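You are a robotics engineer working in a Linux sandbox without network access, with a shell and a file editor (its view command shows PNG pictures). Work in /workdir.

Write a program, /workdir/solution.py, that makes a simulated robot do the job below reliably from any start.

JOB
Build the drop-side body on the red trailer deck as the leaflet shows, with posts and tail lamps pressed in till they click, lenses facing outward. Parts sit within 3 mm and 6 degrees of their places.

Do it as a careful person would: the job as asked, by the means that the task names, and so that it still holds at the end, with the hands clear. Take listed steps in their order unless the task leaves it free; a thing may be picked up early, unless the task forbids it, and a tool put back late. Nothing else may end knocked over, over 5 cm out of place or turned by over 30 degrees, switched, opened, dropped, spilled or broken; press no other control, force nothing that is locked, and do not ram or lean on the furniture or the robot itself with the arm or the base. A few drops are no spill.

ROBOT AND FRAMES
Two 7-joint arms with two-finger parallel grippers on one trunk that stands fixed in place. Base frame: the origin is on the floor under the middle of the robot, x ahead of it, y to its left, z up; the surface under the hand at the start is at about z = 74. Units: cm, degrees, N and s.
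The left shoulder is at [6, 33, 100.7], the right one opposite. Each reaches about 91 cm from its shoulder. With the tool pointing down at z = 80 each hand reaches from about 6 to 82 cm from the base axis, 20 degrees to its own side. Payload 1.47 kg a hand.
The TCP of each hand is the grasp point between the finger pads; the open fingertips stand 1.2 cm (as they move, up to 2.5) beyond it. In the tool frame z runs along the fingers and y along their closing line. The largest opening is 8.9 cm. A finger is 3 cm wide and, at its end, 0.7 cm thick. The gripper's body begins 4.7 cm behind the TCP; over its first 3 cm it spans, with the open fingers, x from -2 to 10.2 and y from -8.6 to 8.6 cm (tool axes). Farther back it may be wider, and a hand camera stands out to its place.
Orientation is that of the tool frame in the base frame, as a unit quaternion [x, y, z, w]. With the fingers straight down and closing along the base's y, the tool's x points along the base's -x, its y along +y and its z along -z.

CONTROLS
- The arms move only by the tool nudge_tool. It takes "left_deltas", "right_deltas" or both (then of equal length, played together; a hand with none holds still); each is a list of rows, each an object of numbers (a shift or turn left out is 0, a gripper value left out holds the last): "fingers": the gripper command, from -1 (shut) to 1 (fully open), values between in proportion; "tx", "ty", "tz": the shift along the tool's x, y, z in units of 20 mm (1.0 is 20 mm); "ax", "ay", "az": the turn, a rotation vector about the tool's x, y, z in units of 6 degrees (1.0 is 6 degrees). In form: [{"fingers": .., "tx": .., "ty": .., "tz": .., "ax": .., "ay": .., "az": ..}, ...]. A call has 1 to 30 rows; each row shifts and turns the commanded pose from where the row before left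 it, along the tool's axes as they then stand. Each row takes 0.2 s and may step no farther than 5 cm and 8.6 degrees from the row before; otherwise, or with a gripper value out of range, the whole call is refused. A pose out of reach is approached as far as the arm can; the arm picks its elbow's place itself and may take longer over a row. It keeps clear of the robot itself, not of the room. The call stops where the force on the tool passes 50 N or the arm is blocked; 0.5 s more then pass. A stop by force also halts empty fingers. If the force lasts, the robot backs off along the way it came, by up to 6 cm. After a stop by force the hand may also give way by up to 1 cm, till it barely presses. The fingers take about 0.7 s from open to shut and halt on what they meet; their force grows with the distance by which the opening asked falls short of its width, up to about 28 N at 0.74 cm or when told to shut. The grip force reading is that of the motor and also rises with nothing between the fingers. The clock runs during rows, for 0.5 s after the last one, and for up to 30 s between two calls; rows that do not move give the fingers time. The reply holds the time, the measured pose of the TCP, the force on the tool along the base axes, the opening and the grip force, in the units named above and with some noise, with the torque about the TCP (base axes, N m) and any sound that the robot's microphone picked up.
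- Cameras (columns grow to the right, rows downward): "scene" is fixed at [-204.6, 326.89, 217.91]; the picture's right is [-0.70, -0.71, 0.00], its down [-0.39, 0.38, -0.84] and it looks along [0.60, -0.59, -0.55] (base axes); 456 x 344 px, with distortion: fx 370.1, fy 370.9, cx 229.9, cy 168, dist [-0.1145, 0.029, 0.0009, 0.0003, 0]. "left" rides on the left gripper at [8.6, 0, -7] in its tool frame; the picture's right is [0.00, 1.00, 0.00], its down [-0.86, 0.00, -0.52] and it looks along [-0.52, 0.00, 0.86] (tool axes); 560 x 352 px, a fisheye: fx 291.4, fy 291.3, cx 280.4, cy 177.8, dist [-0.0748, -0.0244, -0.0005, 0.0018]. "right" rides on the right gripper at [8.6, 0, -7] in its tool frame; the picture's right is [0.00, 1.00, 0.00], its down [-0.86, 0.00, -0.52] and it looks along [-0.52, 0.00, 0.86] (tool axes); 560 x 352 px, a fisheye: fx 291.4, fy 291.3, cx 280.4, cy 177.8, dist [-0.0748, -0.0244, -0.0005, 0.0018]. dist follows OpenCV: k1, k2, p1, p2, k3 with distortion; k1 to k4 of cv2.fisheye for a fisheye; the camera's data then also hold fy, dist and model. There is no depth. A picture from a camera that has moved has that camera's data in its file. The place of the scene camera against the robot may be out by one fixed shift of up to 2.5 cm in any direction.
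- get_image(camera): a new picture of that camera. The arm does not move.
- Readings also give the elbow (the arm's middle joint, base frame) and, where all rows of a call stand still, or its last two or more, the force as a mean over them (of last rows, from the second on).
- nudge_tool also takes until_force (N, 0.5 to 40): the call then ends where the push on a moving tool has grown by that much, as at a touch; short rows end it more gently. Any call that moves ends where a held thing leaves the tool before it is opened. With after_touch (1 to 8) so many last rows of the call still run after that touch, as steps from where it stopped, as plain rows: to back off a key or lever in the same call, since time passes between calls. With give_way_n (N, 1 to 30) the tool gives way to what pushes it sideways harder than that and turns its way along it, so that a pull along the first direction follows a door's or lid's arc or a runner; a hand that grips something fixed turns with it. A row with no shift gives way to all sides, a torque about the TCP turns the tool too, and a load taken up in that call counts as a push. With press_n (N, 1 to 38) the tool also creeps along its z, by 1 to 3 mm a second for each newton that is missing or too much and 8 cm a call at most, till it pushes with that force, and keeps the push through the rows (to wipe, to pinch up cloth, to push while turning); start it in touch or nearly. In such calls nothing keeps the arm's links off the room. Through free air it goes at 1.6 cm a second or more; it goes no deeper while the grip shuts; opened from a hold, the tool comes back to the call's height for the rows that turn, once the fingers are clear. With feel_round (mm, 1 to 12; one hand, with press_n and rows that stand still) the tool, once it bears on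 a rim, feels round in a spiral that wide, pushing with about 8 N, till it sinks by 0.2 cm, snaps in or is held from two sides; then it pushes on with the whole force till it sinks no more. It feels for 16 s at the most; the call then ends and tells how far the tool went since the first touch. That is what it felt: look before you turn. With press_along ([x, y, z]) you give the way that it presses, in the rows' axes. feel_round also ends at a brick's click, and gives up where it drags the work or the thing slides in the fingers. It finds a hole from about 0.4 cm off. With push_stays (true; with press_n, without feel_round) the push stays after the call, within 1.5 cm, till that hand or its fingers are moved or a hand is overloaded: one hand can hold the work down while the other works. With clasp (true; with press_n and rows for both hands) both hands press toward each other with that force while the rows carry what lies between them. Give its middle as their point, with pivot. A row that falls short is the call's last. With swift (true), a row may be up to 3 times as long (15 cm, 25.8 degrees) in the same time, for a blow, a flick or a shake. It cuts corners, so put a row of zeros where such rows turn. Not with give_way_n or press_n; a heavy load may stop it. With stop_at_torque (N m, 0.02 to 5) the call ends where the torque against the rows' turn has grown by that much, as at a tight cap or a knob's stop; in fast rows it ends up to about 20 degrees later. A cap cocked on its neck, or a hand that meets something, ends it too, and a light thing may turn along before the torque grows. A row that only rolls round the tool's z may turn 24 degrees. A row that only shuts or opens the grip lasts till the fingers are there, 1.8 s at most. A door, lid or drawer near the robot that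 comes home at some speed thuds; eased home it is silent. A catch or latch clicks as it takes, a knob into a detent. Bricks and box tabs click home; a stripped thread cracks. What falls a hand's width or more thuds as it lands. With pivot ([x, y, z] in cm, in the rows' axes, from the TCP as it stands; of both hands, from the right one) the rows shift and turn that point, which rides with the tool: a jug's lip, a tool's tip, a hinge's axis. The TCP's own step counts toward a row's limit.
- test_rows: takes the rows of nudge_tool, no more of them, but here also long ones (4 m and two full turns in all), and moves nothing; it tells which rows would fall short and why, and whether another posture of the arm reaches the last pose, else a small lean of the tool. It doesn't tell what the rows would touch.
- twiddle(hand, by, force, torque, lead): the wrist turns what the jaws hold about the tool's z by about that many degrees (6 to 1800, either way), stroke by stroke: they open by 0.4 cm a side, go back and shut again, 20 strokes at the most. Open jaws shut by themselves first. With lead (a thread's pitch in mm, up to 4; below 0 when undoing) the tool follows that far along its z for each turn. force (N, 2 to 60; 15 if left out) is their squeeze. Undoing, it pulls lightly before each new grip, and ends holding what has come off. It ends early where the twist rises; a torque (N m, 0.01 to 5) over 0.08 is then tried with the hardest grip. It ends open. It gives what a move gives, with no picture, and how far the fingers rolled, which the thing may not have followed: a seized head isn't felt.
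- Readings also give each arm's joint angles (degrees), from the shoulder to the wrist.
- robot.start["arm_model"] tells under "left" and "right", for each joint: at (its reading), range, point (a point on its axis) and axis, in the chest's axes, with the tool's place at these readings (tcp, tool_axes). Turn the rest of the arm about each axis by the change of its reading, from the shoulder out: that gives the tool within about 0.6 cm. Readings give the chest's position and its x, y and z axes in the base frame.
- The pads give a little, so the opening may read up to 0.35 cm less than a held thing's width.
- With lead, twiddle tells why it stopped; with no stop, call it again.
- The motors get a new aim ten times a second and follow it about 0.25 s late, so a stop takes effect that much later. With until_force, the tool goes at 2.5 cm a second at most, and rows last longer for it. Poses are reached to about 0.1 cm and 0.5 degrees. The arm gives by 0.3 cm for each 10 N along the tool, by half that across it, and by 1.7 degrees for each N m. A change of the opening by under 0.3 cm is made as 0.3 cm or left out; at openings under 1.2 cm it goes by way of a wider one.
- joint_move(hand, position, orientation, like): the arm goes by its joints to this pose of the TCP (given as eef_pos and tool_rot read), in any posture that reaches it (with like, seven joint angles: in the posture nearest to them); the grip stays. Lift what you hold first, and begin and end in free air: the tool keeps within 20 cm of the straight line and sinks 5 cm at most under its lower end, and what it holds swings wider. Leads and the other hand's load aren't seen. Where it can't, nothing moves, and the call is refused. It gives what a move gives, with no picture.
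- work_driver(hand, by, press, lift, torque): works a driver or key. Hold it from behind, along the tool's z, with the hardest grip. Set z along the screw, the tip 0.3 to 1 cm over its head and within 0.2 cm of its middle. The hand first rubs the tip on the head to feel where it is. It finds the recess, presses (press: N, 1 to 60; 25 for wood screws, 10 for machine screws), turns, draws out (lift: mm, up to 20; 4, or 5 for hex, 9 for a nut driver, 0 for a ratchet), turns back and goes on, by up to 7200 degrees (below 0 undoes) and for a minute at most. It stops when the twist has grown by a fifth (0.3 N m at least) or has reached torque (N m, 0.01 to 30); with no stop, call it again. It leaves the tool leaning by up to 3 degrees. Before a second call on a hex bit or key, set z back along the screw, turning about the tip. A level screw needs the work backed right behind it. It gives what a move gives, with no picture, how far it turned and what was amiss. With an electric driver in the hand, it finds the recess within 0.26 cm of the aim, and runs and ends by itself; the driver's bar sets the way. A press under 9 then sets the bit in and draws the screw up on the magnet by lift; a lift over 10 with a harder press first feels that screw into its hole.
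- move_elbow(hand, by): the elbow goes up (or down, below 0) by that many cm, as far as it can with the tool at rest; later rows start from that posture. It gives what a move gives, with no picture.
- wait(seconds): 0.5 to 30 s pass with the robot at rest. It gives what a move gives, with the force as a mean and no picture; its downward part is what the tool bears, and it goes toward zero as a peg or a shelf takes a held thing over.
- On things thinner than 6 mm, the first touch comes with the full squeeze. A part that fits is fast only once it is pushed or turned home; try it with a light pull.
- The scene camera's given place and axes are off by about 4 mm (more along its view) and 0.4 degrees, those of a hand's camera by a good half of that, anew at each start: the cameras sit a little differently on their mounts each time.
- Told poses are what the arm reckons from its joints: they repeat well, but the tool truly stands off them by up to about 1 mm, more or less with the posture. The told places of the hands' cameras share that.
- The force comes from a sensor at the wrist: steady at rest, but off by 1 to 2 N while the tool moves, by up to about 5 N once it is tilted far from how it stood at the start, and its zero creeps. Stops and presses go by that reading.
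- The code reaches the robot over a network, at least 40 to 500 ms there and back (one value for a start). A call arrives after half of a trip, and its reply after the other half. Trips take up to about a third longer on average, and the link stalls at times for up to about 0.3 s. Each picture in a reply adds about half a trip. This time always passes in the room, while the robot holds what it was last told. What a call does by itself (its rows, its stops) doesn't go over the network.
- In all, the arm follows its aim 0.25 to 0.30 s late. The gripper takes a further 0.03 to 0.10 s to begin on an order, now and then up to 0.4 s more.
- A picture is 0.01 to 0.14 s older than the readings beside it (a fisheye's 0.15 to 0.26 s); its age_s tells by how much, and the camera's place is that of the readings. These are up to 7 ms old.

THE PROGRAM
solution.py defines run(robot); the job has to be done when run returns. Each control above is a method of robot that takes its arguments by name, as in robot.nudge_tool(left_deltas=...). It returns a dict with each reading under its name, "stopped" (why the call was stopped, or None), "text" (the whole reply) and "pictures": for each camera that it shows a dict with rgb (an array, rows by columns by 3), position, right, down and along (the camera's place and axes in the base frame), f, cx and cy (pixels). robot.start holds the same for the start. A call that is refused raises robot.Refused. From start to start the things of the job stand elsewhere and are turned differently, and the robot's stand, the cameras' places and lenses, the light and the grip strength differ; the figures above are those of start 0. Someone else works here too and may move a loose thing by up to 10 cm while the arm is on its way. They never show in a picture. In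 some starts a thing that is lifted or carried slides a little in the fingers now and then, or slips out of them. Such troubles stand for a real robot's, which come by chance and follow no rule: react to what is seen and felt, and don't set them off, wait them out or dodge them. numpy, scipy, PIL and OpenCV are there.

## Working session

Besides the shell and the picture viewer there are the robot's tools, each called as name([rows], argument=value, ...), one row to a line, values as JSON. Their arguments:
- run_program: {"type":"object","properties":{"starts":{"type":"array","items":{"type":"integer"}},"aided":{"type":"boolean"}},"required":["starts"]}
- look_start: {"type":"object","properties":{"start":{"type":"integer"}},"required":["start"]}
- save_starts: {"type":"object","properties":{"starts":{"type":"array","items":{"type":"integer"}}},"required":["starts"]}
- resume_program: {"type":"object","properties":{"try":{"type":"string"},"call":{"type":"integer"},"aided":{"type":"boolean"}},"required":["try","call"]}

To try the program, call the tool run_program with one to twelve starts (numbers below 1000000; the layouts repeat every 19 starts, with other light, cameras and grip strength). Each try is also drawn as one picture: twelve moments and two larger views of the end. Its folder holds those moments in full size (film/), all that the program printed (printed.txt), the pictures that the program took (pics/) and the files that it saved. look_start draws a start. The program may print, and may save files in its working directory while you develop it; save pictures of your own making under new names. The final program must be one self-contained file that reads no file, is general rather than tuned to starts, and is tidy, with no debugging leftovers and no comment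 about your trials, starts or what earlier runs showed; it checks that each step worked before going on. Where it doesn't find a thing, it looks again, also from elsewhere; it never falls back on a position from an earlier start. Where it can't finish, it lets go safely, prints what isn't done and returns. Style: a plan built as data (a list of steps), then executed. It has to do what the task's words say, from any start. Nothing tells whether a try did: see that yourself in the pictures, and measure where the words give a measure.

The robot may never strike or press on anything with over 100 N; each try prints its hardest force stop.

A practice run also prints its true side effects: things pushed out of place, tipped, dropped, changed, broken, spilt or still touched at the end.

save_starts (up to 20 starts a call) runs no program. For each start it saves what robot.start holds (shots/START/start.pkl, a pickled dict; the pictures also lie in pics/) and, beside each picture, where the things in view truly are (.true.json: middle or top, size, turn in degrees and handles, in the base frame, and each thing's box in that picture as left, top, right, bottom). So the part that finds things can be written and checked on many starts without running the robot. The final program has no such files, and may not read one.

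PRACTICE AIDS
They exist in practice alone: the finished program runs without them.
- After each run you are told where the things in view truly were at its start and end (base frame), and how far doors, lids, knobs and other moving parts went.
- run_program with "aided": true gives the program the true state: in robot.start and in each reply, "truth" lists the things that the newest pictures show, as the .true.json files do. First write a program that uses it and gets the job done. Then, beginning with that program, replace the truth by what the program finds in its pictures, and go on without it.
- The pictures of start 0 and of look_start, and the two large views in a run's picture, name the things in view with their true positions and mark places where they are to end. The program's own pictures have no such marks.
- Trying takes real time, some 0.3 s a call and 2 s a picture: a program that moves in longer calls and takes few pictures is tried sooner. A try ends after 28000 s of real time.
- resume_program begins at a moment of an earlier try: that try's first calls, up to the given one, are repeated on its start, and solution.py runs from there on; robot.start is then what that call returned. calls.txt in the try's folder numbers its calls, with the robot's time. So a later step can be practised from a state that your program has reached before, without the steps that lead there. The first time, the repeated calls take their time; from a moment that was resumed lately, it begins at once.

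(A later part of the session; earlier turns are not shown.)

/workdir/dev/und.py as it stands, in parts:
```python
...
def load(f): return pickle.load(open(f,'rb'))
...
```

```bash
cd /workdir && sed -n 800,835p runs/044_start116/log.txt | cut -c1-170; echo ...; sed -n 989,1120p runs/044_start116/log.txt | cut -c1-170; ls runs/044_start116 | head -5; ls runs/044_start116 | grep -v '^[sv]_'
```

```text
  fit load [-0.01 0.02 0.02 -0.06 0.00 0.09] 0.00 0
   #479 t1023 r slide [32.56 -34.22 108.09] e [0.07 -0.04 0.09] 0.1 F [0. 0. 0.] w8.88  
   #480 t1026 r swing [48.46 -11.01 98.01] e [-0.04 0.01 -0.01] 0.1 F [-0.  0.  0.] w8.88  
   #481 t1029 r slide u7 [51.49 -3.58 98.01] e [-0.04 0.04 -0.01] 0.1 F [ 0. -0.  0.] w8.88  
   #482 look r 097
  fit deck [-0.04 -0.06 -0.02 0.00 -0.03 -0.06] 0.82 446
  fit headboard [-0.26 -0.01 0.13 0.08 0.09 -0.02] 0.23 81
   #483 t1039 r slide [48.53 -11.05 98.00] e [0.03 -0.03 -0.02] 0.1 F [ 0. -0.  0.] w8.88  
   #484 t1041 r swing [32.50 -34.20 108.06] e [0.01 -0.02 0.06] 0.3 F [-0.  0.  0.] w8.88  
   #485 t1045 r slide u7 [26.98 -39.98 107.97] e [-0.02 0.02 -0.03] 0.2 F [-0.  0.  0.] w8.88  
  SIDE [-0.19 0.04 -1.50] 0.5 
   #486 t1046 l slide [63.36 -7.08 94.27] e [0.08 0.08 -0.03] 0.3 F [ 0.  0. -0.] w0.36  
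   #487 t1052 l slide u5 [63.28 -7.26 87.74] e [0.00 -0.10 0.54] 0.2 F [-0.  0.  1.] w0.36 stopped in row 24 (left): UF 
  inserted True [0.00 -0.10 -0.06]
   #488 t1053 l fing2.1 [63.28 -7.26 87.72] e [0.00 -0.10 -0.01] 0.2 F [-0.  0.  0.] w2.08  
   #489 t1055 l slide [61.78 -6.08 95.56] e [-0.11 -0.02 -0.01] 0.3 F [0. 0. 1.] w2.08  
   #490 t1056 l fing8.9 [61.85 -6.08 95.54] e [-0.04 -0.02 -0.03] 0.2 F [0. 0. 0.] w8.88  
   #491 t1059 l swing [55.09 -2.09 94.60] e [-0.03 -0.05 0.04] 0.2 F [-0.  0.  1.] w8.88  
   #492 look l 098
  fit deck [-0.17 -0.01 -0.04 -0.00 -0.01 0.03] 0.79 600
  fit headboard [-0.00 0.00 -0.00 -0.00 0.00 -0.00] 0.00 0
  TROUBLE the headboard is not in its place
== resume at 492
  FIND AGAIN headboard
   #493 t1062 l swing [26.95 40.01 107.95] e [-0.05 0.01 -0.05] 0.1 F [-0.  0.  0.] w8.88  
   #494 t1064 r swing [58.92 -10.27 97.73] e [0.04 0.02 -0.01] 0.4 F [-1. -0.  1.] w8.88  
   #495 look r 099
   #496 t1068 r swing [62.34 -10.17 98.02] e [-0.03 0.04 0.05] 0.3 F [-1. -0.  0.] w8.88  
   #497 look r 100
   #498 t1073 r swing [61.77 -7.96 97.93] e [-0.03 0.05 -0.04] 0.2 F [ 1. -0. -0.] w8.88  
   #499 look r 101
  FOUND [62.11 -9.16 81.99] up [-0.00 -0.01 1.00] Thing truth None
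INSPECT
   #500 t1076 r swing [26.99 -39.96 107.93] e [-0.01 0.04 -0.07] 0.2 F [-0. -0.  0.] w8.88  
   #501 t1078 l swing [55.79 3.42 97.36] e [-0.01 -0.04 -0.05] 0.2 F [-0.  0. -0.] w8.88  
   #502 look l 102
...
== resume at 579
TAKE roof bow right lean 0 at [47.58 -34.78 74.96] real 1045
   #580 t1228 r swing [45.54 -34.80 97.24] e [-0.03 -0.02 0.00] 0.4 F [-0.  0.  0.] w2.64  
   #581 t1231 r slide u7 [45.53 -34.80 91.30] e [-0.04 -0.02 0.02] 0.3 F [0. 0. 0.] w2.64  
   #582 look r 118
  fit bow rack [0.02 0.03 -0.01 -0.00 -0.01 0.05] 0.83 184
  fit roof bow [-0.02 -0.00 0.00 -0.10 0.14 -0.07] 0.95 98
   #583 t1236 r slide u7 [47.58 -34.73 83.26] e [-0.00 0.03 -0.01] 0.1 F [0. 0. 0.] w2.64  
   #584 t1237 r fing0.0 [47.58 -34.73 83.25] e [-0.00 0.03 -0.02] 0.1 F [0. 0. 0.] w1.00  
   #585 t1239 r slide u9 [47.59 -34.70 86.24] e [0.01 0.06 -0.03] 0.1 F [ 0. -0. -0.] w1.00  
SEAT roof bow right lean 0 at [33.80 5.51 83.66] real 1054
  TROUBLE the roof bow slipped out of the fingers
   #586 t1241 r DROP [47.55 -34.75 102.93] e [0.00 0.00 0.00] 0.0 F [ 0. -0. -0.] w0.36  thud
== resume at 586
  FIND AGAIN roof bow
   #587 t1242 r fing8.9 [47.56 -34.75 102.92] e [0.01 0.00 -0.01] 0.1 F [ 0. -0. -0.] w8.88  
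   #588 t1245 r swing [44.21 -34.45 97.79] e [0.05 0.03 0.05] 0.3 F [-1.  0.  0.] w8.88  
   #589 look r 119
   #590 t1248 r swing [47.37 -29.89 97.97] e [0.03 0.02 -0.00] 0.2 F [-2. -0.  0.] w8.88  
   #591 look r 120
   #592 t1253 r swing [47.76 -33.63 97.99] e [-0.02 0.05 0.02] 0.1 F [ 1. -0. -0.] w8.88  
   #593 look r 121
  search 0.41 0.40 0.21 [ 45.5 -46.3  78.7]
   #594 t1263 r swing [45.04 -40.00 96.07] e [0.02 0.03 -0.00] 0.3 F [ 0.  0. -0.] w8.88  
   #595 t1265 r slide u7 [44.95 -39.99 91.67] e [-0.07 0.04 -0.03] 0.3 F [ 0. -0.  0.] w8.88  
   #596 look r 122
   #597 t1266 r slide [45.05 -40.01 96.07] e [0.03 0.02 -0.00] 0.3 F [-0.  0.  0.] w8.88  
   #598 t1269 r swing [46.03 -39.04 96.19] e [0.05 0.05 -0.00] 0.3 F [-1.  0.  0.] w8.88  
   #599 t1271 r slide u7 [45.95 -39.06 91.84] e [-0.03 0.03 -0.03] 0.4 F [-1.  0.  0.] w8.88  
   #600 look r 123
  search 0.16 0.10 0.10 [ 44.  -45.3  74.7]
   #601 t1280 r slide [46.00 -39.11 96.30] e [0.02 -0.02 0.11] 0.4 F [-0. -0.  0.] w8.88  
   #602 t1283 r swing [47.86 -37.53 96.06] e [0.05 0.03 -0.01] 0.2 F [-0. -0.  0.] w8.88  
   #603 t1284 r slide u7 [47.78 -37.55 95.53] e [-0.03 0.01 -0.02] 0.2 F [-0. -0.  0.] w8.88  
   #604 look r 124
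   #605 t1284 r slide [47.82 -37.52 96.09] e [0.01 0.04 0.02] 0.2 F [-0. -0.  0.] w8.88  
   #606 t1287 r swing [45.78 -35.81 96.23] e [-0.01 -0.01 0.04] 0.2 F [-1. -0.  0.] w8.88  
   #607 t1288 r slide u7 [45.80 -35.80 95.66] e [0.01 0.00 -0.06] 0.2 F [-1.  0.  0.] w8.88  
   #608 look r 125
  search 0.16 0.15 0.15 [ 34.  -50.   74.6]
   #609 t1298 r swing [41.07 -39.71 96.09] e [-0.02 -0.02 0.02] 0.1 F [-0.  0.  0.] w8.88  
   #610 t1302 r slide u7 [41.00 -39.70 87.61] e [-0.09 -0.01 0.00] 0.2 F [0. 0. 0.] w8.88  
   #611 look r 126
   #612 t1304 r slide [41.04 -39.67 96.03] e [-0.05 0.02 -0.04] 0.1 F [-0. -0.  0.] w8.88  
   #613 t1306 r swing [39.29 -37.75 96.23] e [0.04 -0.01 0.04] 0.3 F [-1. -0.  0.] w8.88  
   #614 t1310 r slide u7 [39.28 -37.72 87.80] e [0.03 0.02 0.03] 0.3 F [-1. -0.  1.] w8.88  
   #615 look r 127
  search 0.14 0.10 0.09 [ 34.1 -49.9  74.7]
   #616 t1320 r slide [39.22 -37.72 96.21] e [-0.03 0.02 0.02] 0.3 F [-0. -0.  0.] w8.88  
   #617 t1322 r swing [26.98 -40.01 107.95] e [-0.02 -0.01 -0.05] 0.4 F [ 0.  0. -0.] w8.88  
   #618 t1323 l fing8.9 [26.98 40.02 107.96] e [-0.02 0.02 -0.04] 0.2 F [-0.  1.  1.] w8.88  
   #619 t1326 l swing [67.92 36.15 107.78] e [-0.07 0.05 0.03] 0.3 F [-0.  1.  0.] w8.88  
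   #620 look l 128
   #621 t1328 l swing [54.69 8.12 107.66] e [0.01 0.02 0.02] 0.3 F [-0.  0.  1.] w8.88  
   #622 look l 129
   #623 t1331 l swing [26.98 40.04 107.97] e [-0.02 0.04 -0.03] 0.3 F [-0.  0.  1.] w8.88  
   #624 t1333 r swing [67.95 -35.80 107.82] e [-0.01 0.01 -0.03] 0.2 F [-1. -0.  0.] w8.88  
   #625 look r 130
   #626 t1335 r swing [54.68 -7.75 107.73] e [0.04 0.06 -0.01] 0.4 F [-1.  0.  1.] w8.88  
   #627 look r 131
  search 0.42 0.41 0.28 [ 93.4 -21.   78.1]
   #628 t1349 r swing [75.01 -23.34 96.07] e [0.01 -0.00 -0.00] 0.2 F [-0. -0.  0.] w8.88  
   #629 t1352 r slide u7 [74.99 -23.32 91.04] e [-0.01 0.02 -0.03] 0.2 F [-0.  0.  0.] w8.88  
   #630 look r 132
   #631 t1353 r slide [75.03 -23.35 96.13] e [0.03 -0.01 0.06] 0.3 F [-0.  0.  0.] w8.88  
   #632 t1356 r swing [73.48 -22.05 96.17] e [0.05 0.02 -0.02] 0.2 F [-1. -0.  0.] w8.88  
   #633 t1358 r slide u7 [75.44 -22.08 91.21] e [0.01 -0.01 -0.02] 0.4 F [-1.  0.  0.] w8.88  
   #634 look r 133
  search 0.16 0.13 0.06 [106.3 -35.2  74.6]
  FOUND [93.35 -20.95 78.10] up [0.37 -0.19 -0.91] NoneType truth None
INSPECT
   #635 t1364 r slide [73.44 -22.05 96.16] e [0.01 0.02 -0.03] 0.4 F [-0.  0.  0.] w8.88  
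   #636 t1367 r swing [27.00 -40.00 107.99] e [0.00 0.00 -0.01] 0.3 F [-0.  0.  0.] w8.88  
   #637 t1369 l swing [55.94 3.26 97.25] e [0.05 0.04 -0.06] 0.2 F [-0. -0.  1.] w8.88  
   #638 look l 134
  fit deck [-0.02 0.18 0.06 -0.06 0.01 0.04] 0.87 709
  fit side panel [-0.00 -0.03 0.01 0.08 0.00 0.05] 0.95 73
  inspect side panel 0.95 73 [-0.01 -0.03 0.01 0.08 0.00 0.05]
  fit side panel [-0.00 0.08 0.01 0.97 0.05 -0.11] 0.88 66
  inspect side panel 0.88 66 [-0.00 0.12 0.01 0.97 0.05 -0.11]
  fit side panel [-0.00 -0.01 0.00 0.02 0.01 0.22] 1.00 20
  inspect side panel 1.00 20 [-0.00 -0.01 0.00 0.02 0.01 0.22]
   #639 t1372 l swing [27.03 40.02 107.98] e [0.03 0.02 -0.02] 0.3 F [0. 0. 1.] w8.88  
   #640 t1374 r swing [34.48 -7.33 97.59] e [0.01 -0.02 -0.01] 0.3 F [-2. -0.  0.] w8.88  
   #641 look r 135
  fit deck [0.05 -0.09 -0.01 0.01 -0.01 0.14] 0.83 848
  fit side panel [-0.04 0.01 0.01 -0.02 -0.01 0.04] 0.97 71
  inspect side panel 0.97 71 [-0.04 0.01 0.01 -0.02 -0.01 0.04]
  fit tailgate [-0.01 -0.01 0.00 -0.01 -0.02 0.04] 0.94 35
  inspect tailgate 0.94 35 [-0.01 -0.01 0.00 -0.01 -0.02 0.04]
  fit headboard [-0.04 -0.03 -0.03 1.37 0.08 -0.13] 0.82 68
  inspect headboard 0.82 68 [-0.04 0.05 -0.03 1.37 0.08 -0.13]
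  fit roof bow [0.11 0.03 -0.01 0.04 0.32 -0.26] 0.82 74
  inspect roof bow 0.82 74 [0.09 0.03 -0.01 0.04 0.32 -0.26]
  fit roof bow [-0.05 -0.08 0.07 0.50 -0.25 -0.25] 0.91 109
  inspect roof bow 0.91 109 [-0.03 -0.05 0.07 0.50 -0.25 -0.25]
  fit toolbox [-0.05 -0.06 0.01 0.01 0.01 -0.17] 0.85 16
  inspect toolbox 0.85 16 [-0.05 -0.06 0.01 0.01 0.01 -0.17]
  fit fire extinguisher [-0.02 -0.00 0.00 0.00 0.01 -0.00] 0.61 4
  inspect fire extinguisher 0.61 4 [-0.02 -0.00 0.00 0.00 0.01 -0.00]
  fit fire extinguisher [-0.00 0.01 0.00 -0.02 -0.00 -0.00] 0.65 1
  inspect fire extinguisher 0.65 1 [-0.00 0.01 0.00 -0.02 -0.00 -0.00]
   #642 t1377 r swing [60.31 -16.00 96.58] e [0.04 -0.06 -0.05] 0.3 F [-2. -0.  0.] w8.88  
   #643 t1378 r slide u7 [60.27 -15.99 96.51] e [0.00 -0.05 -0.02] 0.3 F [-1. -0.  1.] w8.88  
   #644 look r 136
  fit deck [0.03 -0.02 -0.01 0.01 0.00 -0.07] 0.74 715
  fit fire extinguisher [-0.00 -0.01 -0.00 0.01 -0.01 -0.00] 1.00 4
  inspect fire extinguisher 1.00 4 [-0.00 -0.01 -0.00 0.01 -0.01 -0.00]
   #645 t1382 r swing [63.99 -16.78 96.78] e [0.02 -0.04 -0.01] 0.1 F [-1.  0.  0.] w8.88  
   #646 look r 137
  fit deck [-0.01 0.05 -0.02 0.01 0.04 -0.21] 0.80 621
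  fit fire extinguisher [-0.03 0.02 0.00 -0.04 -0.05 0.00] 0.92 7
  inspect fire extinguisher 0.92 7 [-0.03 0.01 0.00 -0.04 -0.05 0.00]
== resume at 646
   #647 t1386 r swing [26.99 -40.02 108.07] e [-0.01 -0.02 0.07] 0.2 F [0. 0. 0.] w8.88  
END real 1203 cpu 152 mem 361
calls.txt
film
film.png
log.txt
pics
calls.txt
film
film.png
log.txt
pics
printed.txt
solution.py
```

```bash
cd /workdir && sed -n 1,147p src/35_search.py; cat dev/y18.py
```

```text
# ---------------------------------------------------------------- finding things

TABLE = Solids.of([block(WOOD, (15, 115), (-80, 130), (TABLE_Z - 4, TABLE_Z))])
FOREGROUND = block(ANY, (-60, 27), (-80, 130), (TABLE_Z - 4, TABLE_Z + 0.02))
WORK_AREA = np.array([(26.0, -66.0), (100.0, 60.0)])
KIT_WIDTH = 98.0  # the stretch of the table, from its right end on, that holds only this kit
CELL = 0.4
LOOK_ALIKES = {WOOD: (), AMBER: (AMBER, YELLOW, RED), BLACK: (BLACK, HOLE),
               GREY: (GREY, STEEL), STEEL: (GREY, STEEL)}


class ColourMap:
    """What a set of views shows on level planes, leaving out known things: how well each place agrees with a colour."""

    def __init__(self, views, known, area):
        self.views, self.known = views, known
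        self.grid = np.stack(np.meshgrid(*(np.arange(low, high, CELL) for low, high in area.T)), axis=-1)
        self.renders = [view.render(known) for view in views]
        self.planes, self.layers = {}, {}

    def _plane(self, height):
        """For each view: where it shows the places of this plane, and how well."""
        points = np.dstack([self.grid, np.full(self.grid.shape[:2], height)])
        for view, (ranges, colours) in zip(self.views, self.renders):
            pixels, inside = view.pixels(points)
            pixels, span = pixels.astype(np.float32), np.linalg.norm(points - view.eye, axis=2)
            nearest = cv2.erode(np.where(colours == WOOD, np.float32(1e4), ranges), np.ones((5, 5)))
            clear = cv2.remap(nearest, pixels, None, cv2.INTER_NEAREST) > span
            yield pixels, (inside * clear * (40 / span) ** 3).astype(np.float32)

    def layer(self, colour, height, witnesses=1):
        """The map of one colour on one plane, faded where fewer views than witnesses show the place."""
        height = round(height * 2) / 2
        if (colour, height) not in self.layers:
            if height not in self.planes:
                self.planes = {height: list(self._plane(height))}
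            total, weights, count = 0.0, 0.05, 0
            for view, (ranges, colours), (pixels, weight) in zip(self.views, self.renders, self.planes[height]):
                explained = np.isin(colours, (ANY, WHITE) + LOOK_ALIKES.get(colour, (colour,))) & (ranges < 1e3)
                open_pixels = cv2.erode((~explained).astype(np.float32), np.ones((5, 5)))
                weight = weight * cv2.remap(open_pixels, pixels, None, cv2.INTER_NEAREST)
                total = total + weight * cv2.remap(view.likeness(colour), pixels, None, cv2.INTER_LINEAR)
                weights, count = weights + weight, count + (weight > 0).astype(np.uint8)
            self.layers[colour, height] = total / weights, count
        agreement, count = self.layers[colour, height]
        return agreement * np.minimum(count / np.float32(witnesses), 1)


def stencils(shape, rest, colours):
    """For each telling colour, at two heights: where on that plane the shape shows the colour."""
    solids, faces = shape.solids.at(rest), carry(rest, shape.face_points)
    size = int(np.ceil((np.linalg.norm(faces[:, :2], axis=1).max() + 2.0) / CELL))
    grid = np.stack(np.meshgrid(*[np.arange(-size, size + 1) * CELL] * 2), axis=-1).reshape(-1, 2)
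    eyes = [np.array([0, 0, 45.0])] + [carry(turn(z=a), (18, 0, 45)) for a in range(0, 360, 60)]
    for colour in [colour for colour in colours if colour in shape.face_colours] or [BROWN]:
        for height in {round(2 * h) / 2 for h in np.percentile(faces[shape.face_colours == colour, 2], (50, 85))}:
            points = np.c_[grid, np.full(len(grid), height)]
            seen = [solids.cast(eye + rest[:3, 3] * UP, unit(points - eye - rest[:3, 3] * UP))[1] for eye in eyes]
            share = np.mean(np.array(seen) == colour, axis=0).reshape(2 * size + 1, -1).astype(np.float32)
            if share.max() > 0.3:
                inner = share ** 2
                ring = cv2.dilate((share > 0.4 * share.max()).astype(np.float32), np.ones((7, 7))) * (1 - share) ** 3
                yield colour, height, inner.sum(), inner / inner.sum() - 0.8 * ring / ring.sum()


def likely_poses(colour_map, shape, rest, colours, period, count):
    """The most promising poses of a shape that lies as in rest, at any place and heading."""
    tints, heights, areas, kernels = zip(*stencils(shape, rest, colours))
    layers, size = list(map(colour_map.layer, tints, heights)), len(kernels[0])
    step = min(20.0, np.degrees(1.0 / (CELL * size / 2 - 1.6)))
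    found = []
    for yaw in np.linspace(0, period, max(1, int(np.ceil(period / step))), endpoint=False):
        warp = cv2.getRotationMatrix2D((size // 2, size // 2), -yaw, 1)
        scores = [cv2.filter2D(layer, -1, cv2.warpAffine(kernel, warp, (size, size)), borderType=cv2.BORDER_CONSTANT)
                  for layer, kernel in zip(layers, kernels)]
        score = np.exp(np.average(np.log(np.maximum(scores, 0) + 0.05), axis=0, weights=np.sqrt(areas))) - 0.05
        rows, columns = np.nonzero((score >= cv2.dilate(score, np.ones((5, 5)))) & (score > 0.04))
        found += [(score[r, c], yaw, colour_map.grid[r, c]) for r, c in zip(rows, columns)]
    chosen = []
    for score, yaw, place in sorted(found, key=lambda entry: -entry[0])[:3000]:
        nearby = [(np.linalg.norm(place - p), abs((yaw - y + period / 2) % period - period / 2))
                  for _, y, p in chosen if np.linalg.norm(place - p) < 3.0]
        if len(nearby) < 3 and all(gap > 1.5 or turned > 2.5 * step for gap, turned in nearby):
            chosen.append((score, yaw, place))
        if len(chosen) == count:
            break
    return [(score, shift(*place) @ turn(z=yaw) @ rest) for score, yaw, place in chosen]


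def tumbled_poses(colour_map, shape, colours, count=5, swarm=1500):
    """The most promising poses of a shape that may lean in any way: a swarm of poses climbs toward its colours."""
    heights, chance = TABLE_Z + np.arange(-0.5, 22, 0.5), np.random.default_rng(0)
    volume = np.array([[colour_map.layer(colour, height, 2) for colour in colours] for height in heights]) ** 2
    volume = np.concatenate([volume, volume.max(axis=1, keepdims=True)], axis=1).transpose(1, 3, 2, 0)
    origin, cell = np.r_[colour_map.grid[0, 0], heights[0]], np.array([CELL, CELL, 0.5])
    taken = colour_map.known.fill(origin, cell, volume.shape[1:])
    volume[:-1, taken], volume[-1, taken] = -1, 0
    inner = chance.choice(np.nonzero(np.isin(shape.face_colours, colours))[0], 70)
    outer = shape.face_points + shape.face_normals
    points = np.vstack([shape.face_points[inner], chance.choice(outer[shape.solids.gaps(outer).min(axis=0) > 0.9], 50)])
    points -= shape.centre
    tints = [colours.index(colour) for colour in shape.face_colours[inner]] + [-1] * 50
    weights = np.r_[np.full(70, 1 / 70), np.full(50, -0.7 / 50)]
    levers = np.sqrt((points ** 2).sum(axis=1).mean() - (points ** 2).mean(axis=0))

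    def worth(places, turns):
        cells = np.rint((points @ np.swapaxes(turns, 1, 2) + places[:, None] - origin) / cell).astype(int)
        x, y, z = np.clip(cells, 0, np.array(volume.shape[1:]) - 1).T
        return volume[tints, x.T, y.T, z.T] @ weights

    odds = volume[-1].ravel().astype(float) ** 4 + 1e-12
    seeds = np.transpose(np.unravel_index(chance.choice(len(odds), swarm, p=odds / odds.sum()), volume.shape[1:]))
    turns = Rotation.from_quat(chance.normal(size=(swarm, 4))).as_matrix()
    places = origin + seeds * cell - (turns @ chance.choice(points[:70], swarm)[..., None])[..., 0]
    scores = worth(places, turns)
    for stride in np.geomspace(1.2, 0.08, 120):
        steps = stride * chance.normal(size=(swarm, 6)) * (chance.random((swarm, 6)) < 0.6)
        new_places = places + (turns @ steps[:, :3, None])[..., 0]
        new_turns = turns @ Rotation.from_rotvec(steps[:, 3:] / levers).as_matrix()
        new_scores = worth(new_places, new_turns)
        better = new_scores > scores
        places[better], turns[better], scores[better] = new_places[better], new_turns[better], new_scores[better]
    chosen = []
    for i in np.argsort(-scores)[:300]:
        T = pose(places[i], turns[i]) @ pose(-shape.centre)
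        apart = (shape.solids.at(other).gaps(carry(T, shape.face_points[inner])).min(axis=0).mean() for other in chosen)
        if len(chosen) < count and all(gap > 0.2 for gap in apart):
            chosen.append(T)
    return chosen


def tipped_poses(colour_map, shape, T, count=4, swarm=4000):
    """The most promising poses of a shape that has tipped out of the pose T about one of its lowest points."""
    chance, points = np.random.default_rng(0), carry(T, shape.face_points)
    feet = chance.choice(points[points[:, 2] < points[:, 2].min() + 0.1], swarm)
    turns = Rotation.from_rotvec(chance.normal(0, 0.25, (swarm, 3))).as_matrix()
    probes = chance.choice(len(points), 60)
    places = (points[probes] - feet[:, None]) @ np.swapaxes(turns, 1, 2) + feet[:, None]
    worth = sum(view.agreement(shape.face_colours[probes], view.pixels(places)[0]).mean(axis=1)
                for view in best_views(colour_map.views, points.mean(axis=0), 4))
    tips = (pose(feet[i], turns[i]) @ pose(-feet[i]) for i in np.argsort(-np.atleast_1d(worth))[:200])
    possible = (tip @ T for tip in tips if not colour_map.known.meet(carry(tip, points), -0.5))
    return list(itertools.islice(possible, count))


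from lib2 import *
KINDS={k.name:k for k in (DECK,COMB,POST_BLOCK,BOW_RACK,POLE_REST,LEAFLET,TOOLBOX,LAMP,EXTINGUISHER,LAMP_BLOCK,POST,BOW,POLE,SIDE_PANEL,TAILGATE,HEADBOARD)}
# y18.py run zoom cols id:kind ...
run=glob.glob('/workdir/runs/'+sys.argv[1]+'*')[0]; ims=[]
for a in sys.argv[4:]:
    i,*ks=a.split(':'); v=ldv(f'{run}/v_{int(i):03d}.pkl'); marks=[]
    for k in ks:
        T=min([(T,n) for n,T,p in v.things if k in n],key=lambda e:np.linalg.norm(carry(e[0],KINDS[e[1]].shape.centre)-v.tool[:3,3])+(50 if e[1]!=k and any(n==k for n,_,_ in v.things) else 0))
        o=Solids.join([TABLE,v.fingers]+[KINDS[n].shape.solids.at(t) for n,t,p in v.things if t is not T[0]]); marks+=edge_marks(v,KINDS[T[1]].shape,T[0],o)
    ims.append(show(v,(40,0,520,352),float(sys.argv[2]),marks=marks))
tile(ims,int(sys.argv[3]))
```

```bash
cd /workdir && sed -n 180,348p src/35_search.py; cd dev; OMP_NUM_THREADS=1 python y18.py 044_start116 1.2 3 98:headboard 97:headboard 119 121 122 123 130 132 133
```

```text
    return np.sum(contrasts) / (len(contrasts) + 30)


def cap_offset(T, view, others):
    """How far along the pole its dark end caps lie from where this pose has them; 0 if the view does not tell."""
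    offsets, eye, worth = np.arange(-5, 5.01, 0.1), view.eye, 0.0
    near_side = 0.3 * unit(carry(inverse(T), eye) * (0, 1, 1))
    for end in (-1, 1):
        points = carry(T, (offsets[:, None] + end * np.array([16.7, 17.55, 18.5]))[..., None] * (1, 0, 0) + near_side)
        (pixels, inside), rays = view.pixels(points), points - eye
        free = others.cast(eye, unit(rays).reshape(-1, 3))[0].reshape(-1, 3) > np.linalg.norm(rays, axis=2) - 0.3
        clear = (inside & free & (np.abs(unit(rays) @ T[:3, 0]) < 0.85)).all(axis=1)
        inner, cap, outer = view.shades(pixels).T
        worth += clear * np.maximum(np.minimum(inner, outer) - cap, 0) * view.agreement(STEEL, pixels[:, 0])
    peak = np.maximum(worth - 0.4 * worth.max(), 0) * (np.abs(offsets - offsets[worth.argmax()]) < 1)
    return np.average(offsets, weights=peak) if worth.max() > 0.3 else 0.0


def best_views(views, point, count):
    """The views that show this point largest."""
    def worth(view):
        off_centre = np.linalg.norm((view.pixels(point)[0] - view.centre) / view.focal)
        return (1.3 - off_centre ** 2) / np.linalg.norm(point - view.eye)
    return sorted((view for view in views if view.shows(point)), key=worth, reverse=True)[:count]


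def level_pivot(shape, T):
    """A frame in the middle of the shape whose axes are those of the base."""
    return pose(shape.centre, T[:3, :3].T)


def verify(shape, guess, freedom, views, others, reaches=(7, 4, 2)):
    """Fits the shape near a guess.  The fit's merit tells how well both edges and colours agree."""
    pivot = level_pivot(shape, guess)
    sights = [(view, Solids.join([others, view.fingers])) for view in best_views(views, (guess @ pivot)[:3, 3], 4)]
    fit = fit_shape(shape, guess, freedom, sights, reaches, pivot)
    fit.merit = fit.support * colour_agreement(shape, fit.T, sights)[0] * min(1.0, fit.amount / 8) if sights else 0.0
    return fit


def tumbled_fits(colour_map, shape, colours, hints):
    """Fits of a shape that may lean in any way, best first.  Its colours leave open which way round it lies."""
    def fit(T, reaches, looseness=1.0):
        freedom = looseness * np.array([0.4, 0.4, 0.4, 8, 8, 8])
        return verify(shape, T, freedom, colour_map.views, colour_map.known, reaches)

    def is_borne(fit):
        """Whether it sinks into nothing, and touches more than the steep face of the leaflet."""
        gaps = colour_map.known.gaps(carry(fit.T, shape.body.points))
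        return gaps.min() > -0.5 and gaps[colour_map.known.colours != WHITE].min() < 0.5

    def best_first(fits):
        return sorted(filter(is_borne, fits), key=lambda fit: -fit.merit)

    centre, chance = pose(shape.centre), np.random.default_rng(0)
    flips = [centre @ flip @ inverse(centre) for flip in (np.eye(4), turn(x=180), turn(y=180), turn(z=180))]
    rough = [fit(T @ flip, (5, 3)) for T in tumbled_poses(colour_map, shape, colours) for flip in flips]
    rough += [fit(T, (5, 3)) for T in hints]
    fits = best_first(fit(best.T, (4, 3, 2)) for best in sorted(rough, key=lambda fit: -fit.merit)[:4])
    for edge in chance.integers(len(shape.edges), size=40 * bool(fits)):  # tips the best about one of its edges
        point, way = shape.edge_points[edge], shape.edge_ways[edge]
        hinge = pose(point + chance.normal(0, 0.5) * way, rotation_of(chance.uniform(-55, 55) * way)) @ pose(-point)
        if not colour_map.known.meet(carry(fits[0].T @ hinge, shape.body.points), -1.0):
            fits[:1] = best_first([fits[0], fit(fits[0].T @ hinge, (9, 5, 3, 2), 2.0)])[:1]
    return fits


def lies_level(shape, T, known):
    """Whether one level top bears nearly all of the shape at this pose."""
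    footprint = carry(T, shape.body.points)
    footprint[:, 2] = footprint[:, 2].min()
    below, above = (known.gaps(footprint + rise * UP).min(axis=0) for rise in (-0.3, 0.45))
    return ((below < 0) & (above > -0.3)).mean() > 0.9


def search(colour_map, shape, rests, colours, tries=8, tumbled=False, socket=None):
    """Fits of a shape, best first.  rests lists how it may lie, with the yaw after which that looks the same.

    If it may have tumbled, it may also lean in any way, or have tipped out of its pose in a socket.
    """
    fits = []
    for rest, period in rests:
        seeds = likely_poses(colour_map, shape, rest, colours, period, tries)
        fits += [verify(shape, T, (0.6, 0.6, 0.06, 0.3, 0.3, 8), colour_map.views, colour_map.known)
                 for score, T in seeds if score > 0.4 * seeds[0][0]]
    fits = [fit for fit in fits if not colour_map.known.meet(carry(fit.T, shape.face_points) + 0.6 * UP, -0.45)]
    if tumbled:
        hints = [fit.T for fit in sorted(fits, key=lambda fit: -fit.merit)[:2]]
        hints += [] if socket is None else tipped_poses(colour_map, shape, socket)
        fits = [fit if lies_level(shape, fit.T, colour_map.known) else fit.doubted(0.8) for fit in fits]
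        fits += [fit.doubted(0.85) for fit in tumbled_fits(colour_map, shape, colours, hints)]
    return sorted(fits, key=lambda fit: -fit.merit)


def find_leaflet(views, known):
    """The leaflet leans on its stand at the back of the table and faces the robot."""
    shape = LEAFLET.shape
    sights = [(view, Solids.join([known, view.fingers])) for view in best_views(views, np.array([86.0, 0.0, 80.0]), 4)]
    guesses = [shift(x, y, TABLE_Z) @ turn(z=yaw)
               for x in range(74, 99, 3) for y in range(-30, 31, 5) for yaw in (-16, -8, 0, 8, 16)]
    face = shape.face_points[shape.face_normals[:, 0] < -0.5][::7]
    strip = np.array([(x, y, 0) for x in (-1.5, -3.0) for y in np.linspace(-21, 21, 15)]
                     + [(x, y, 0) for x in (1.0, 4.0, 7.0) for y in (-25, -23, 23, 25)])

    def share(points, colours):
        seen = [np.maximum(*(view.agreement(colour, pixels[inside]) for colour in colours))
                for view, _ in sights for pixels, inside in [view.pixels(points)]]
        return np.concatenate(seen).sum() / (sum(map(len, seen)) + 10)

    guesses.sort(key=lambda T: -share(carry(T, face), (WHITE, GREY)) * share(carry(T, strip), (WOOD, BROWN)) ** 2)
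    best, guesses = Fit(guesses[0]), guesses[:6]
    for _ in range(3):
        for guess in guesses:
            start = shift(guess[0, 3], guess[1, 3], TABLE_Z) @ turn(z=heading(guess))
            fit = verify(shape, start, (2, 3, 0.2, 0.3, 1.5, 5), [view for view, _ in sights], known, (20, 12, 6, 3))
            best = max(best, fit, key=lambda fit: fit.support)
            if best.support > 0.85:
                return best
        guesses = [best.T @ shift(x, y) @ turn(z=yaw)
                   for y in (-4, 4, 0, -8, 8) for x, yaw in ((0, 0), (-3, 0), (2, -10), (2, 10))]
    return best


def table_end(views, known):
    """Where the table ends on the right; a wall stands there."""
    colour_map = ColourMap(views, known, np.array([(35.0, -76.0), (90.0, -46.0)]))
    bare = np.percentile(colour_map.layer(WOOD, TABLE_Z), 75, axis=1) < 0.55
    return colour_map.grid[bare, 0, 1].max(initial=-76.0)


class Clutter:
    """The wall, and columns that enclose whatever else stands on the table: all that no view has seen past."""

    CELL, LEVELS = 1.5, TABLE_Z + np.arange(0.8, 34, 2.0)

    def __init__(self, views, known):
        self.edge = table_end(views, known)
        self.xs, self.ys = np.arange(36, 101, self.CELL), np.arange(self.edge + KIT_WIDTH, 78, self.CELL)
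        self.voxels = np.stack(np.meshgrid(self.xs, self.ys, self.LEVELS, indexing="ij"), axis=-1)
        self.free, self.seen = np.zeros(self.voxels.shape[:3], bool), np.zeros(self.voxels.shape[:3], int)
        for view in views:
            self.seen += self.carve(view, known, wary=False)

    def carve(self, view, known, wary=True):
        """Frees what lies before the bare table and, unless wary, before known things.  Returns what is in sight."""
        ranges, colours = view.render(known)
        wooden = ((view.likeness(WOOD) > 0.4) & (view.likeness(HOLE) < 0.85)).astype(np.uint8)
        explained = cv2.erode(wooden, np.ones((11, 11) if wary else (3, 3)))
        if not wary:
            explained |= cv2.dilate(((colours != WOOD) & (ranges < 1e3)).astype(np.uint8), np.ones((9, 9)))
        pixels, in_sight = view.pixels(self.voxels)
        column, row = np.rint(np.where(in_sight[..., None], pixels, 0)).astype(int).transpose(3, 0, 1, 2)
        nearest = cv2.erode(ranges, np.ones((9, 9)))[row, column]
        in_sight &= np.linalg.norm(self.voxels - view.eye, axis=3) < nearest + 2.0
        self.free |= in_sight & (explained[row, column] > 0) & (nearest < 1e3)
        return in_sight

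    def pieces(self):
        solid, half = ~self.free & (self.seen[..., :1] > 0), self.CELL / 2
        for level in (3, 2, 1, 0):
            solid[..., level] |= solid[..., level + 1] & (self.seen[..., level + 1] > 1)
        pieces = [block(ANY, (-30, 120), (self.edge - 20, self.edge), (TABLE_Z - 4, 200))]
        for y, counts in zip(self.ys, np.cumprod(solid, axis=2).sum(axis=2).T):
            for count, run in itertools.groupby(zip(counts, self.xs), key=lambda entry: entry[0]):
                run = [x for _, x in run]
                if count:
                    pieces.append(block(ANY, (run[0] - half, run[-1] + half), (y - half, y + half),
                                        (TABLE_Z, self.LEVELS[count - 1] + 1.0)))
        return pieces
```

View /workdir/v/a.png

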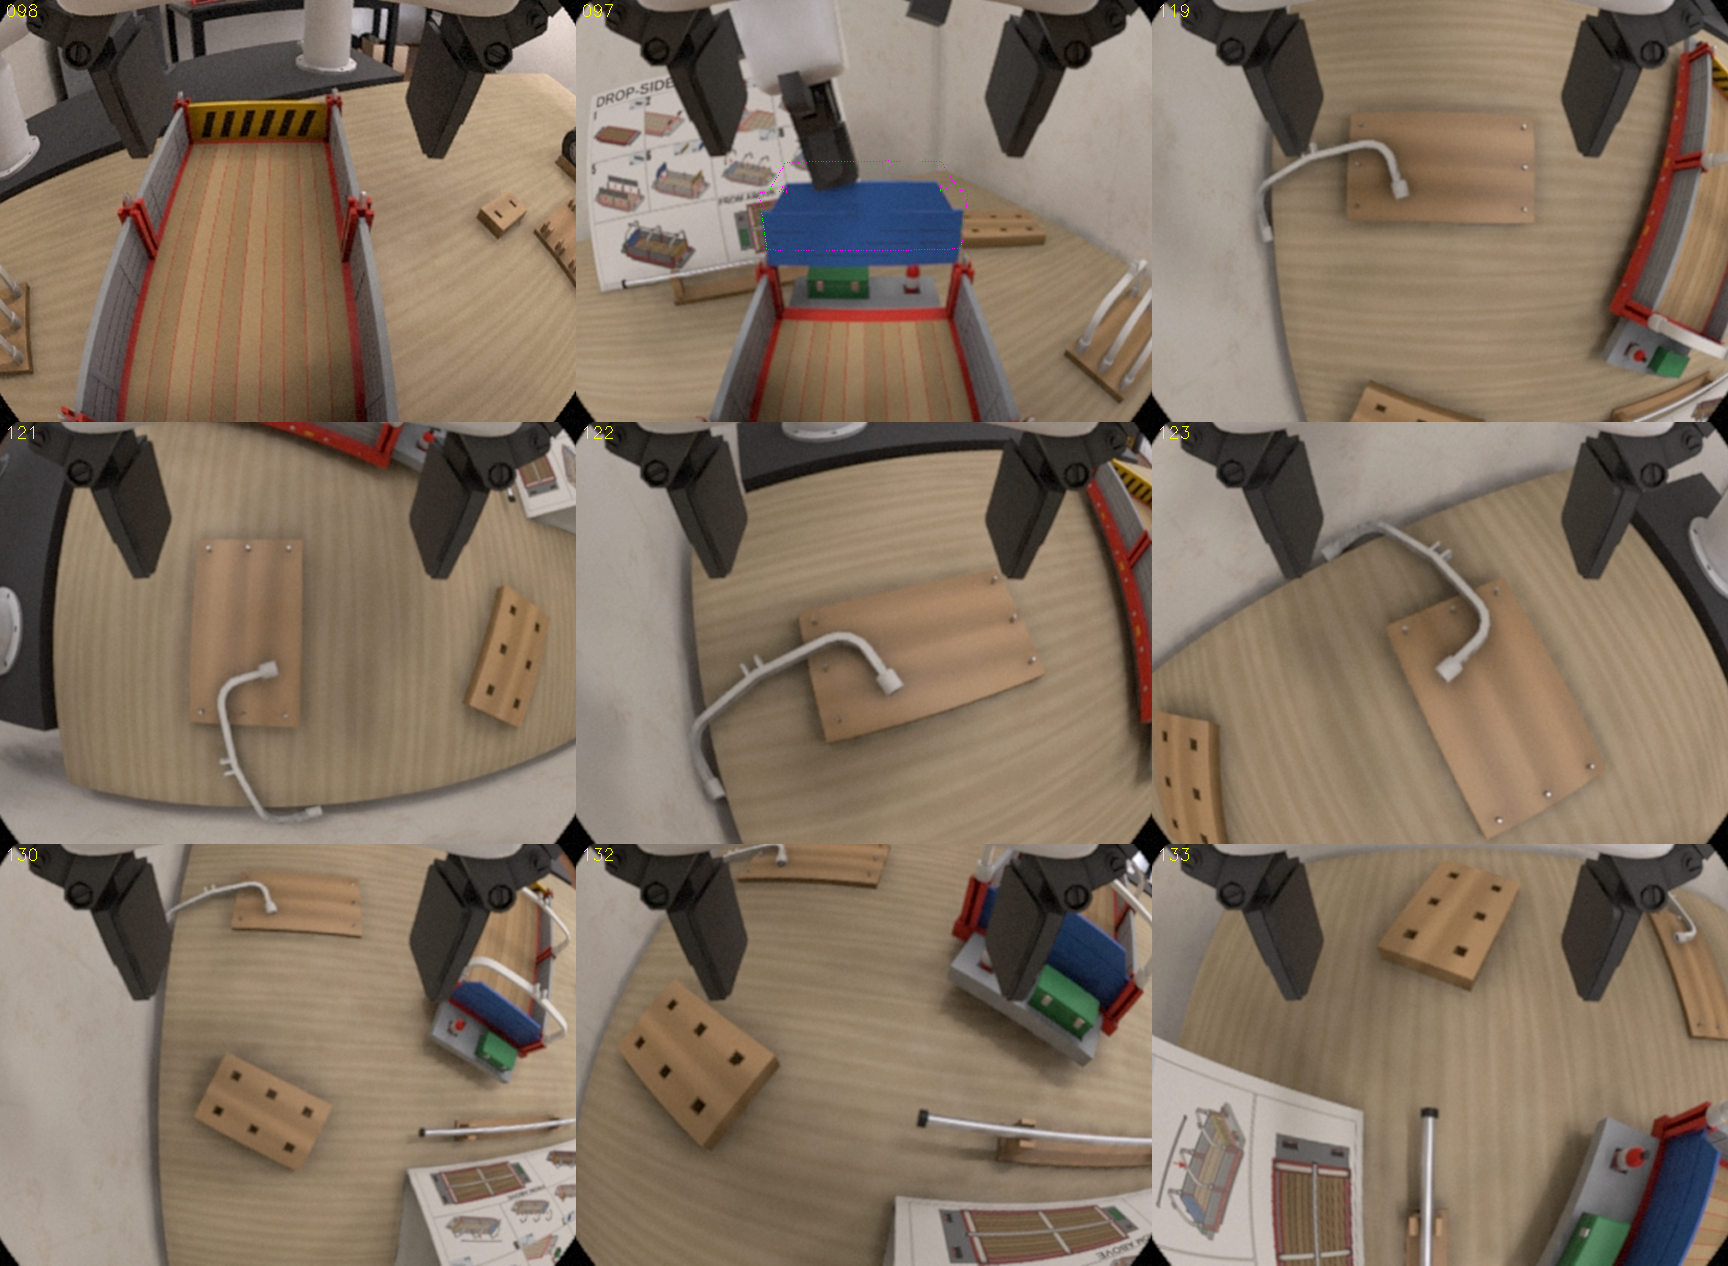

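```bash
cd /workdir && cat src/50_bench.py; cat dev/y62.py | head -50; python - <<'E'
import json,glob
for s in (2,):
    for c in ('scene','right'):
        d=json.load(open(f'/workdir/shots/{s}/pics/000_{c}.true.json'))
        for t in d['things']: print(c,t['name'],t.get('centre'),t.get('size'),t.get('top'))
E
```

```text
# ---------------------------------------------------------------- what is where

@dataclass(eq=False)
class Thing:
    """A thing on the bench.  It rides with its parent, if it has one: a holder, the deck or an arm."""
    kind: Kind
    local: np.ndarray
    parent: object = None
    seat: np.ndarray = None  # where it has been fitted
    socket: tuple = None     # the holder and the pose in it that it last left or was about to take
    lost: bool = False
    strayed: bool = False    # whether it has ever been lost
    refits: int = 0          # how often it had to be fitted anew
    clarity: float = 0.5     # the share of its edges that a view has to show to confirm it

    @property
    def T(self):
        return self.local if self.parent is None else self.parent.T @ self.local

    @property
    def centre(self):
        return carry(self.T, self.kind.shape.centre)

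    def put(self, T, parent):
        self.local, self.parent, self.lost = (T if parent is None else inverse(parent.T) @ T), parent, False

    def lose(self):
        """Notes that the thing is no longer where it was."""
        if isinstance(self.parent, Thing):
            self.socket = self.socket or (self.parent, self.local)
        self.put(self.T, None)
        self.seat, self.lost, self.strayed = None, True, True


class Bench:
    """All that is known of the table and the things on it.  Until seen, its right end and its back count as taken."""

    def __init__(self, arms):
        self.arms, self.things, self.deck = arms, [], None
        wall = min([-53] + [arm.body.at(arm.T).points[:, 1].min() - 2 for arm in arms])
        self.clutter = [block(ANY, (-30, 120), (-90, wall), (70, 200)), block(ANY, (86, 120), (-70, 130), (70, 102))]

    @property
    def comb(self):
        return next(thing for thing in self.things if thing.kind is COMB)

    @property
    def loads(self):
        return [arm.load for arm in self.arms if arm.load is not None]

    def add(self, kind, T):
        thing = Thing(kind, T)
        self.things += [thing] + [Thing(part, local, thing) for part, local in kind.load]
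        return thing

    def family(self, thing):
        return [thing] + [other for other in self.things if other.parent is thing]

    def shape_of(self, thing):
        """The shape of a thing together with all that it bears."""
        return Shape.group([(member.kind.shape, inverse(thing.T) @ member.T) for member in self.family(thing)])

    def others(self, without):
        return [thing for thing in self.things if thing not in without and not thing.lost]

    def solids(self, without=()):
        return Solids.join([TABLE] + [thing.kind.shape.solids.at(thing.T) for thing in self.others(without)])

    def scenery(self, without=()):
        """All that the cameras may see: the known things, the clutter and what lies in front of the table."""
        return Solids.join([self.solids(without), Solids.of(self.clutter + [FOREGROUND])])

    def room(self, without=()):
        """All that a hand has to keep clear of, apart from the other hand."""
        fixed = Solids.join([TABLE, Solids.of(self.clutter)])
        tops = fixed.frames[:, :3, 3] + fixed.halves * UP
        return Body.join([Body(fixed, tops)] + [thing.kind.shape.body.at(thing.T) for thing in self.others(without)])

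    def top(self):
        """The height of the highest thing of the kit that stands on the table."""
        standing = [thing for thing in self.others(self.loads) if thing.kind is not LEAFLET]
        return max([TABLE_Z + 10] + [carry(thing.T, thing.kind.shape.body.points)[:, 2].max() for thing in standing])

    def floors(self, point):
        """The heights of the flat tops around a point, on which a part that falls there can come to lie."""
        boards = [thing.kind.shape.solids.subset([0]).at(thing.T) for thing in self.others(()) if not thing.kind.entry]
        foot = np.array([[point[0], point[1], TABLE_Z]])
        return [TABLE_Z] + [board.frames[0, 2, 3] + board.halves[0, 2] for board in boards
                            if board.frames[0, 2, 2] > 0.99 and board.gaps(foot)[0, 0] < 12]
from lib2 import *
run='039_start87'
for call,ids in ((639,(140,141,142)),(539,(112,113,114))):
    B=snap(run,call); b=B.bench; part=[t for t in b.things if t.lost][0]; shape=part.kind.shape
    vs=[ldv(f"/workdir/runs/{run}/v_{i:03d}.pkl") for i in ids]
    known=b.scenery(without=[part]); centre=np.r_[part.centre[:2],76]
    cm=ColourMap(vs,known,square(centre,16+shape.radius)); so=part.socket[0].T@part.socket[1]
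    t=time.time(); Ts=tipped_poses(cm,shape,so); print(time.time()-t)
    for T in Ts:
        f=verify(shape,T,np.array([.4,.4,.4,8,8,8]),vs,known,(5,3)); print(carry(T,shape.centre),T[2,:3],'->',carry(f.T,shape.centre),f.T[2,:3],'%.2f %.2f'%(f.merit,f.support),'gap %.2f'%known.gaps(carry(f.T,shape.body.points)).min())
    rests=[r for h in b.floors(centre) for r in part.kind.lying(h)]
    fits=search(cm,shape,rests,part.kind.colours,tumbled=True,socket=so); print([('%.2f'%f.merit,carry(f.T,shape.centre)) for f in fits[:3]])
    part.put(fits[0].T,None); step=[s for s in PLAN if s.kind is part.kind][0]
    for t in b.things:
        if t.kind is POLE and t.seat is not None: t.put(shift(0,200,0),None)
    print(desc(plan_moves(b,part,[s for s in step.seats if not any(x.seat is s for x in b.things)])))
scene trailer deck [48.4, -2.0, 76.3] [43.4, 18.2, 4.6] None
scene side panel [64.3, 37.7, 77.1] [15.1, 0.6, 4.6] None
scene side panel [67.5, 37.5, 77.1] [15.1, 0.6, 4.6] None
scene side panel [70.8, 37.2, 77.1] [15.1, 0.6, 4.6] None
scene side panel [74.1, 36.9, 77.1] [15.1, 0.6, 4.6] None
scene striped tailgate [77.4, 36.7, 77.1] [15.1, 0.6, 4.6] None
scene headboard [80.7, 36.4, 78.2] [15.1, 0.6, 6.8] None
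scene roof bow [39.6, -34.2, 79.0] [17.4, 1.4, 8.0] None
scene roof bow [43.6, -34.4, 79.0] [17.4, 1.4, 8.0] None
scene roof bow [47.6, -34.7, 79.0] [17.4, 1.4, 8.0] None
scene ridge pole [77.3, -2.0, 77.4] [35.6, 1.2, 1.2] None
scene model toolbox [46.5, 33.9, 75.5] [2.9, 5.7, 3.1] None
scene model fire extinguisher [62.7, 20.1, 76.1] [1.4, 1.4, 4.3] None
scene body post [73.5, -33.5, 78.5] [1.6, 1.6, 7.6] None
scene body post [77.8, -35.7, 78.5] [1.6, 1.6, 7.6] None
scene body post [71.3, -37.8, 78.5] [1.6, 1.6, 7.6] None
right trailer deck [48.4, -2.0, 76.3] [43.4, 18.2, 4.6] None
right side panel [64.3, 37.7, 77.1] [15.1, 0.6, 4.6] None
right side panel [67.5, 37.5, 77.1] [15.1, 0.6, 4.6] None
right side panel [70.8, 37.2, 77.1] [15.1, 0.6, 4.6] None
right side panel [74.1, 36.9, 77.1] [15.1, 0.6, 4.6] None
right striped tailgate [77.4, 36.7, 77.1] [15.1, 0.6, 4.6] None
right headboard [80.7, 36.4, 78.2] [15.1, 0.6, 6.8] None
right roof bow [39.6, -34.2, 79.0] [17.4, 1.4, 8.0] None
right roof bow [43.6, -34.4, 79.0] [17.4, 1.4, 8.0] None
right roof bow [47.6, -34.7, 79.0] [17.4, 1.4, 8.0] None
right ridge pole [77.3, -2.0, 77.4] [35.6, 1.2, 1.2] None
right model toolbox [46.5, 33.9, 75.5] [2.9, 5.7, 3.1] None
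right model fire extinguisher [62.7, 20.1, 76.1] [1.4, 1.4, 4.3] None
right body post [73.5, -33.5, 78.5] [1.6, 1.6, 7.6] None
right body post [77.8, -35.7, 78.5] [1.6, 1.6, 7.6] None
right body post [71.3, -37.8, 78.5] [1.6, 1.6, 7.6] None
```

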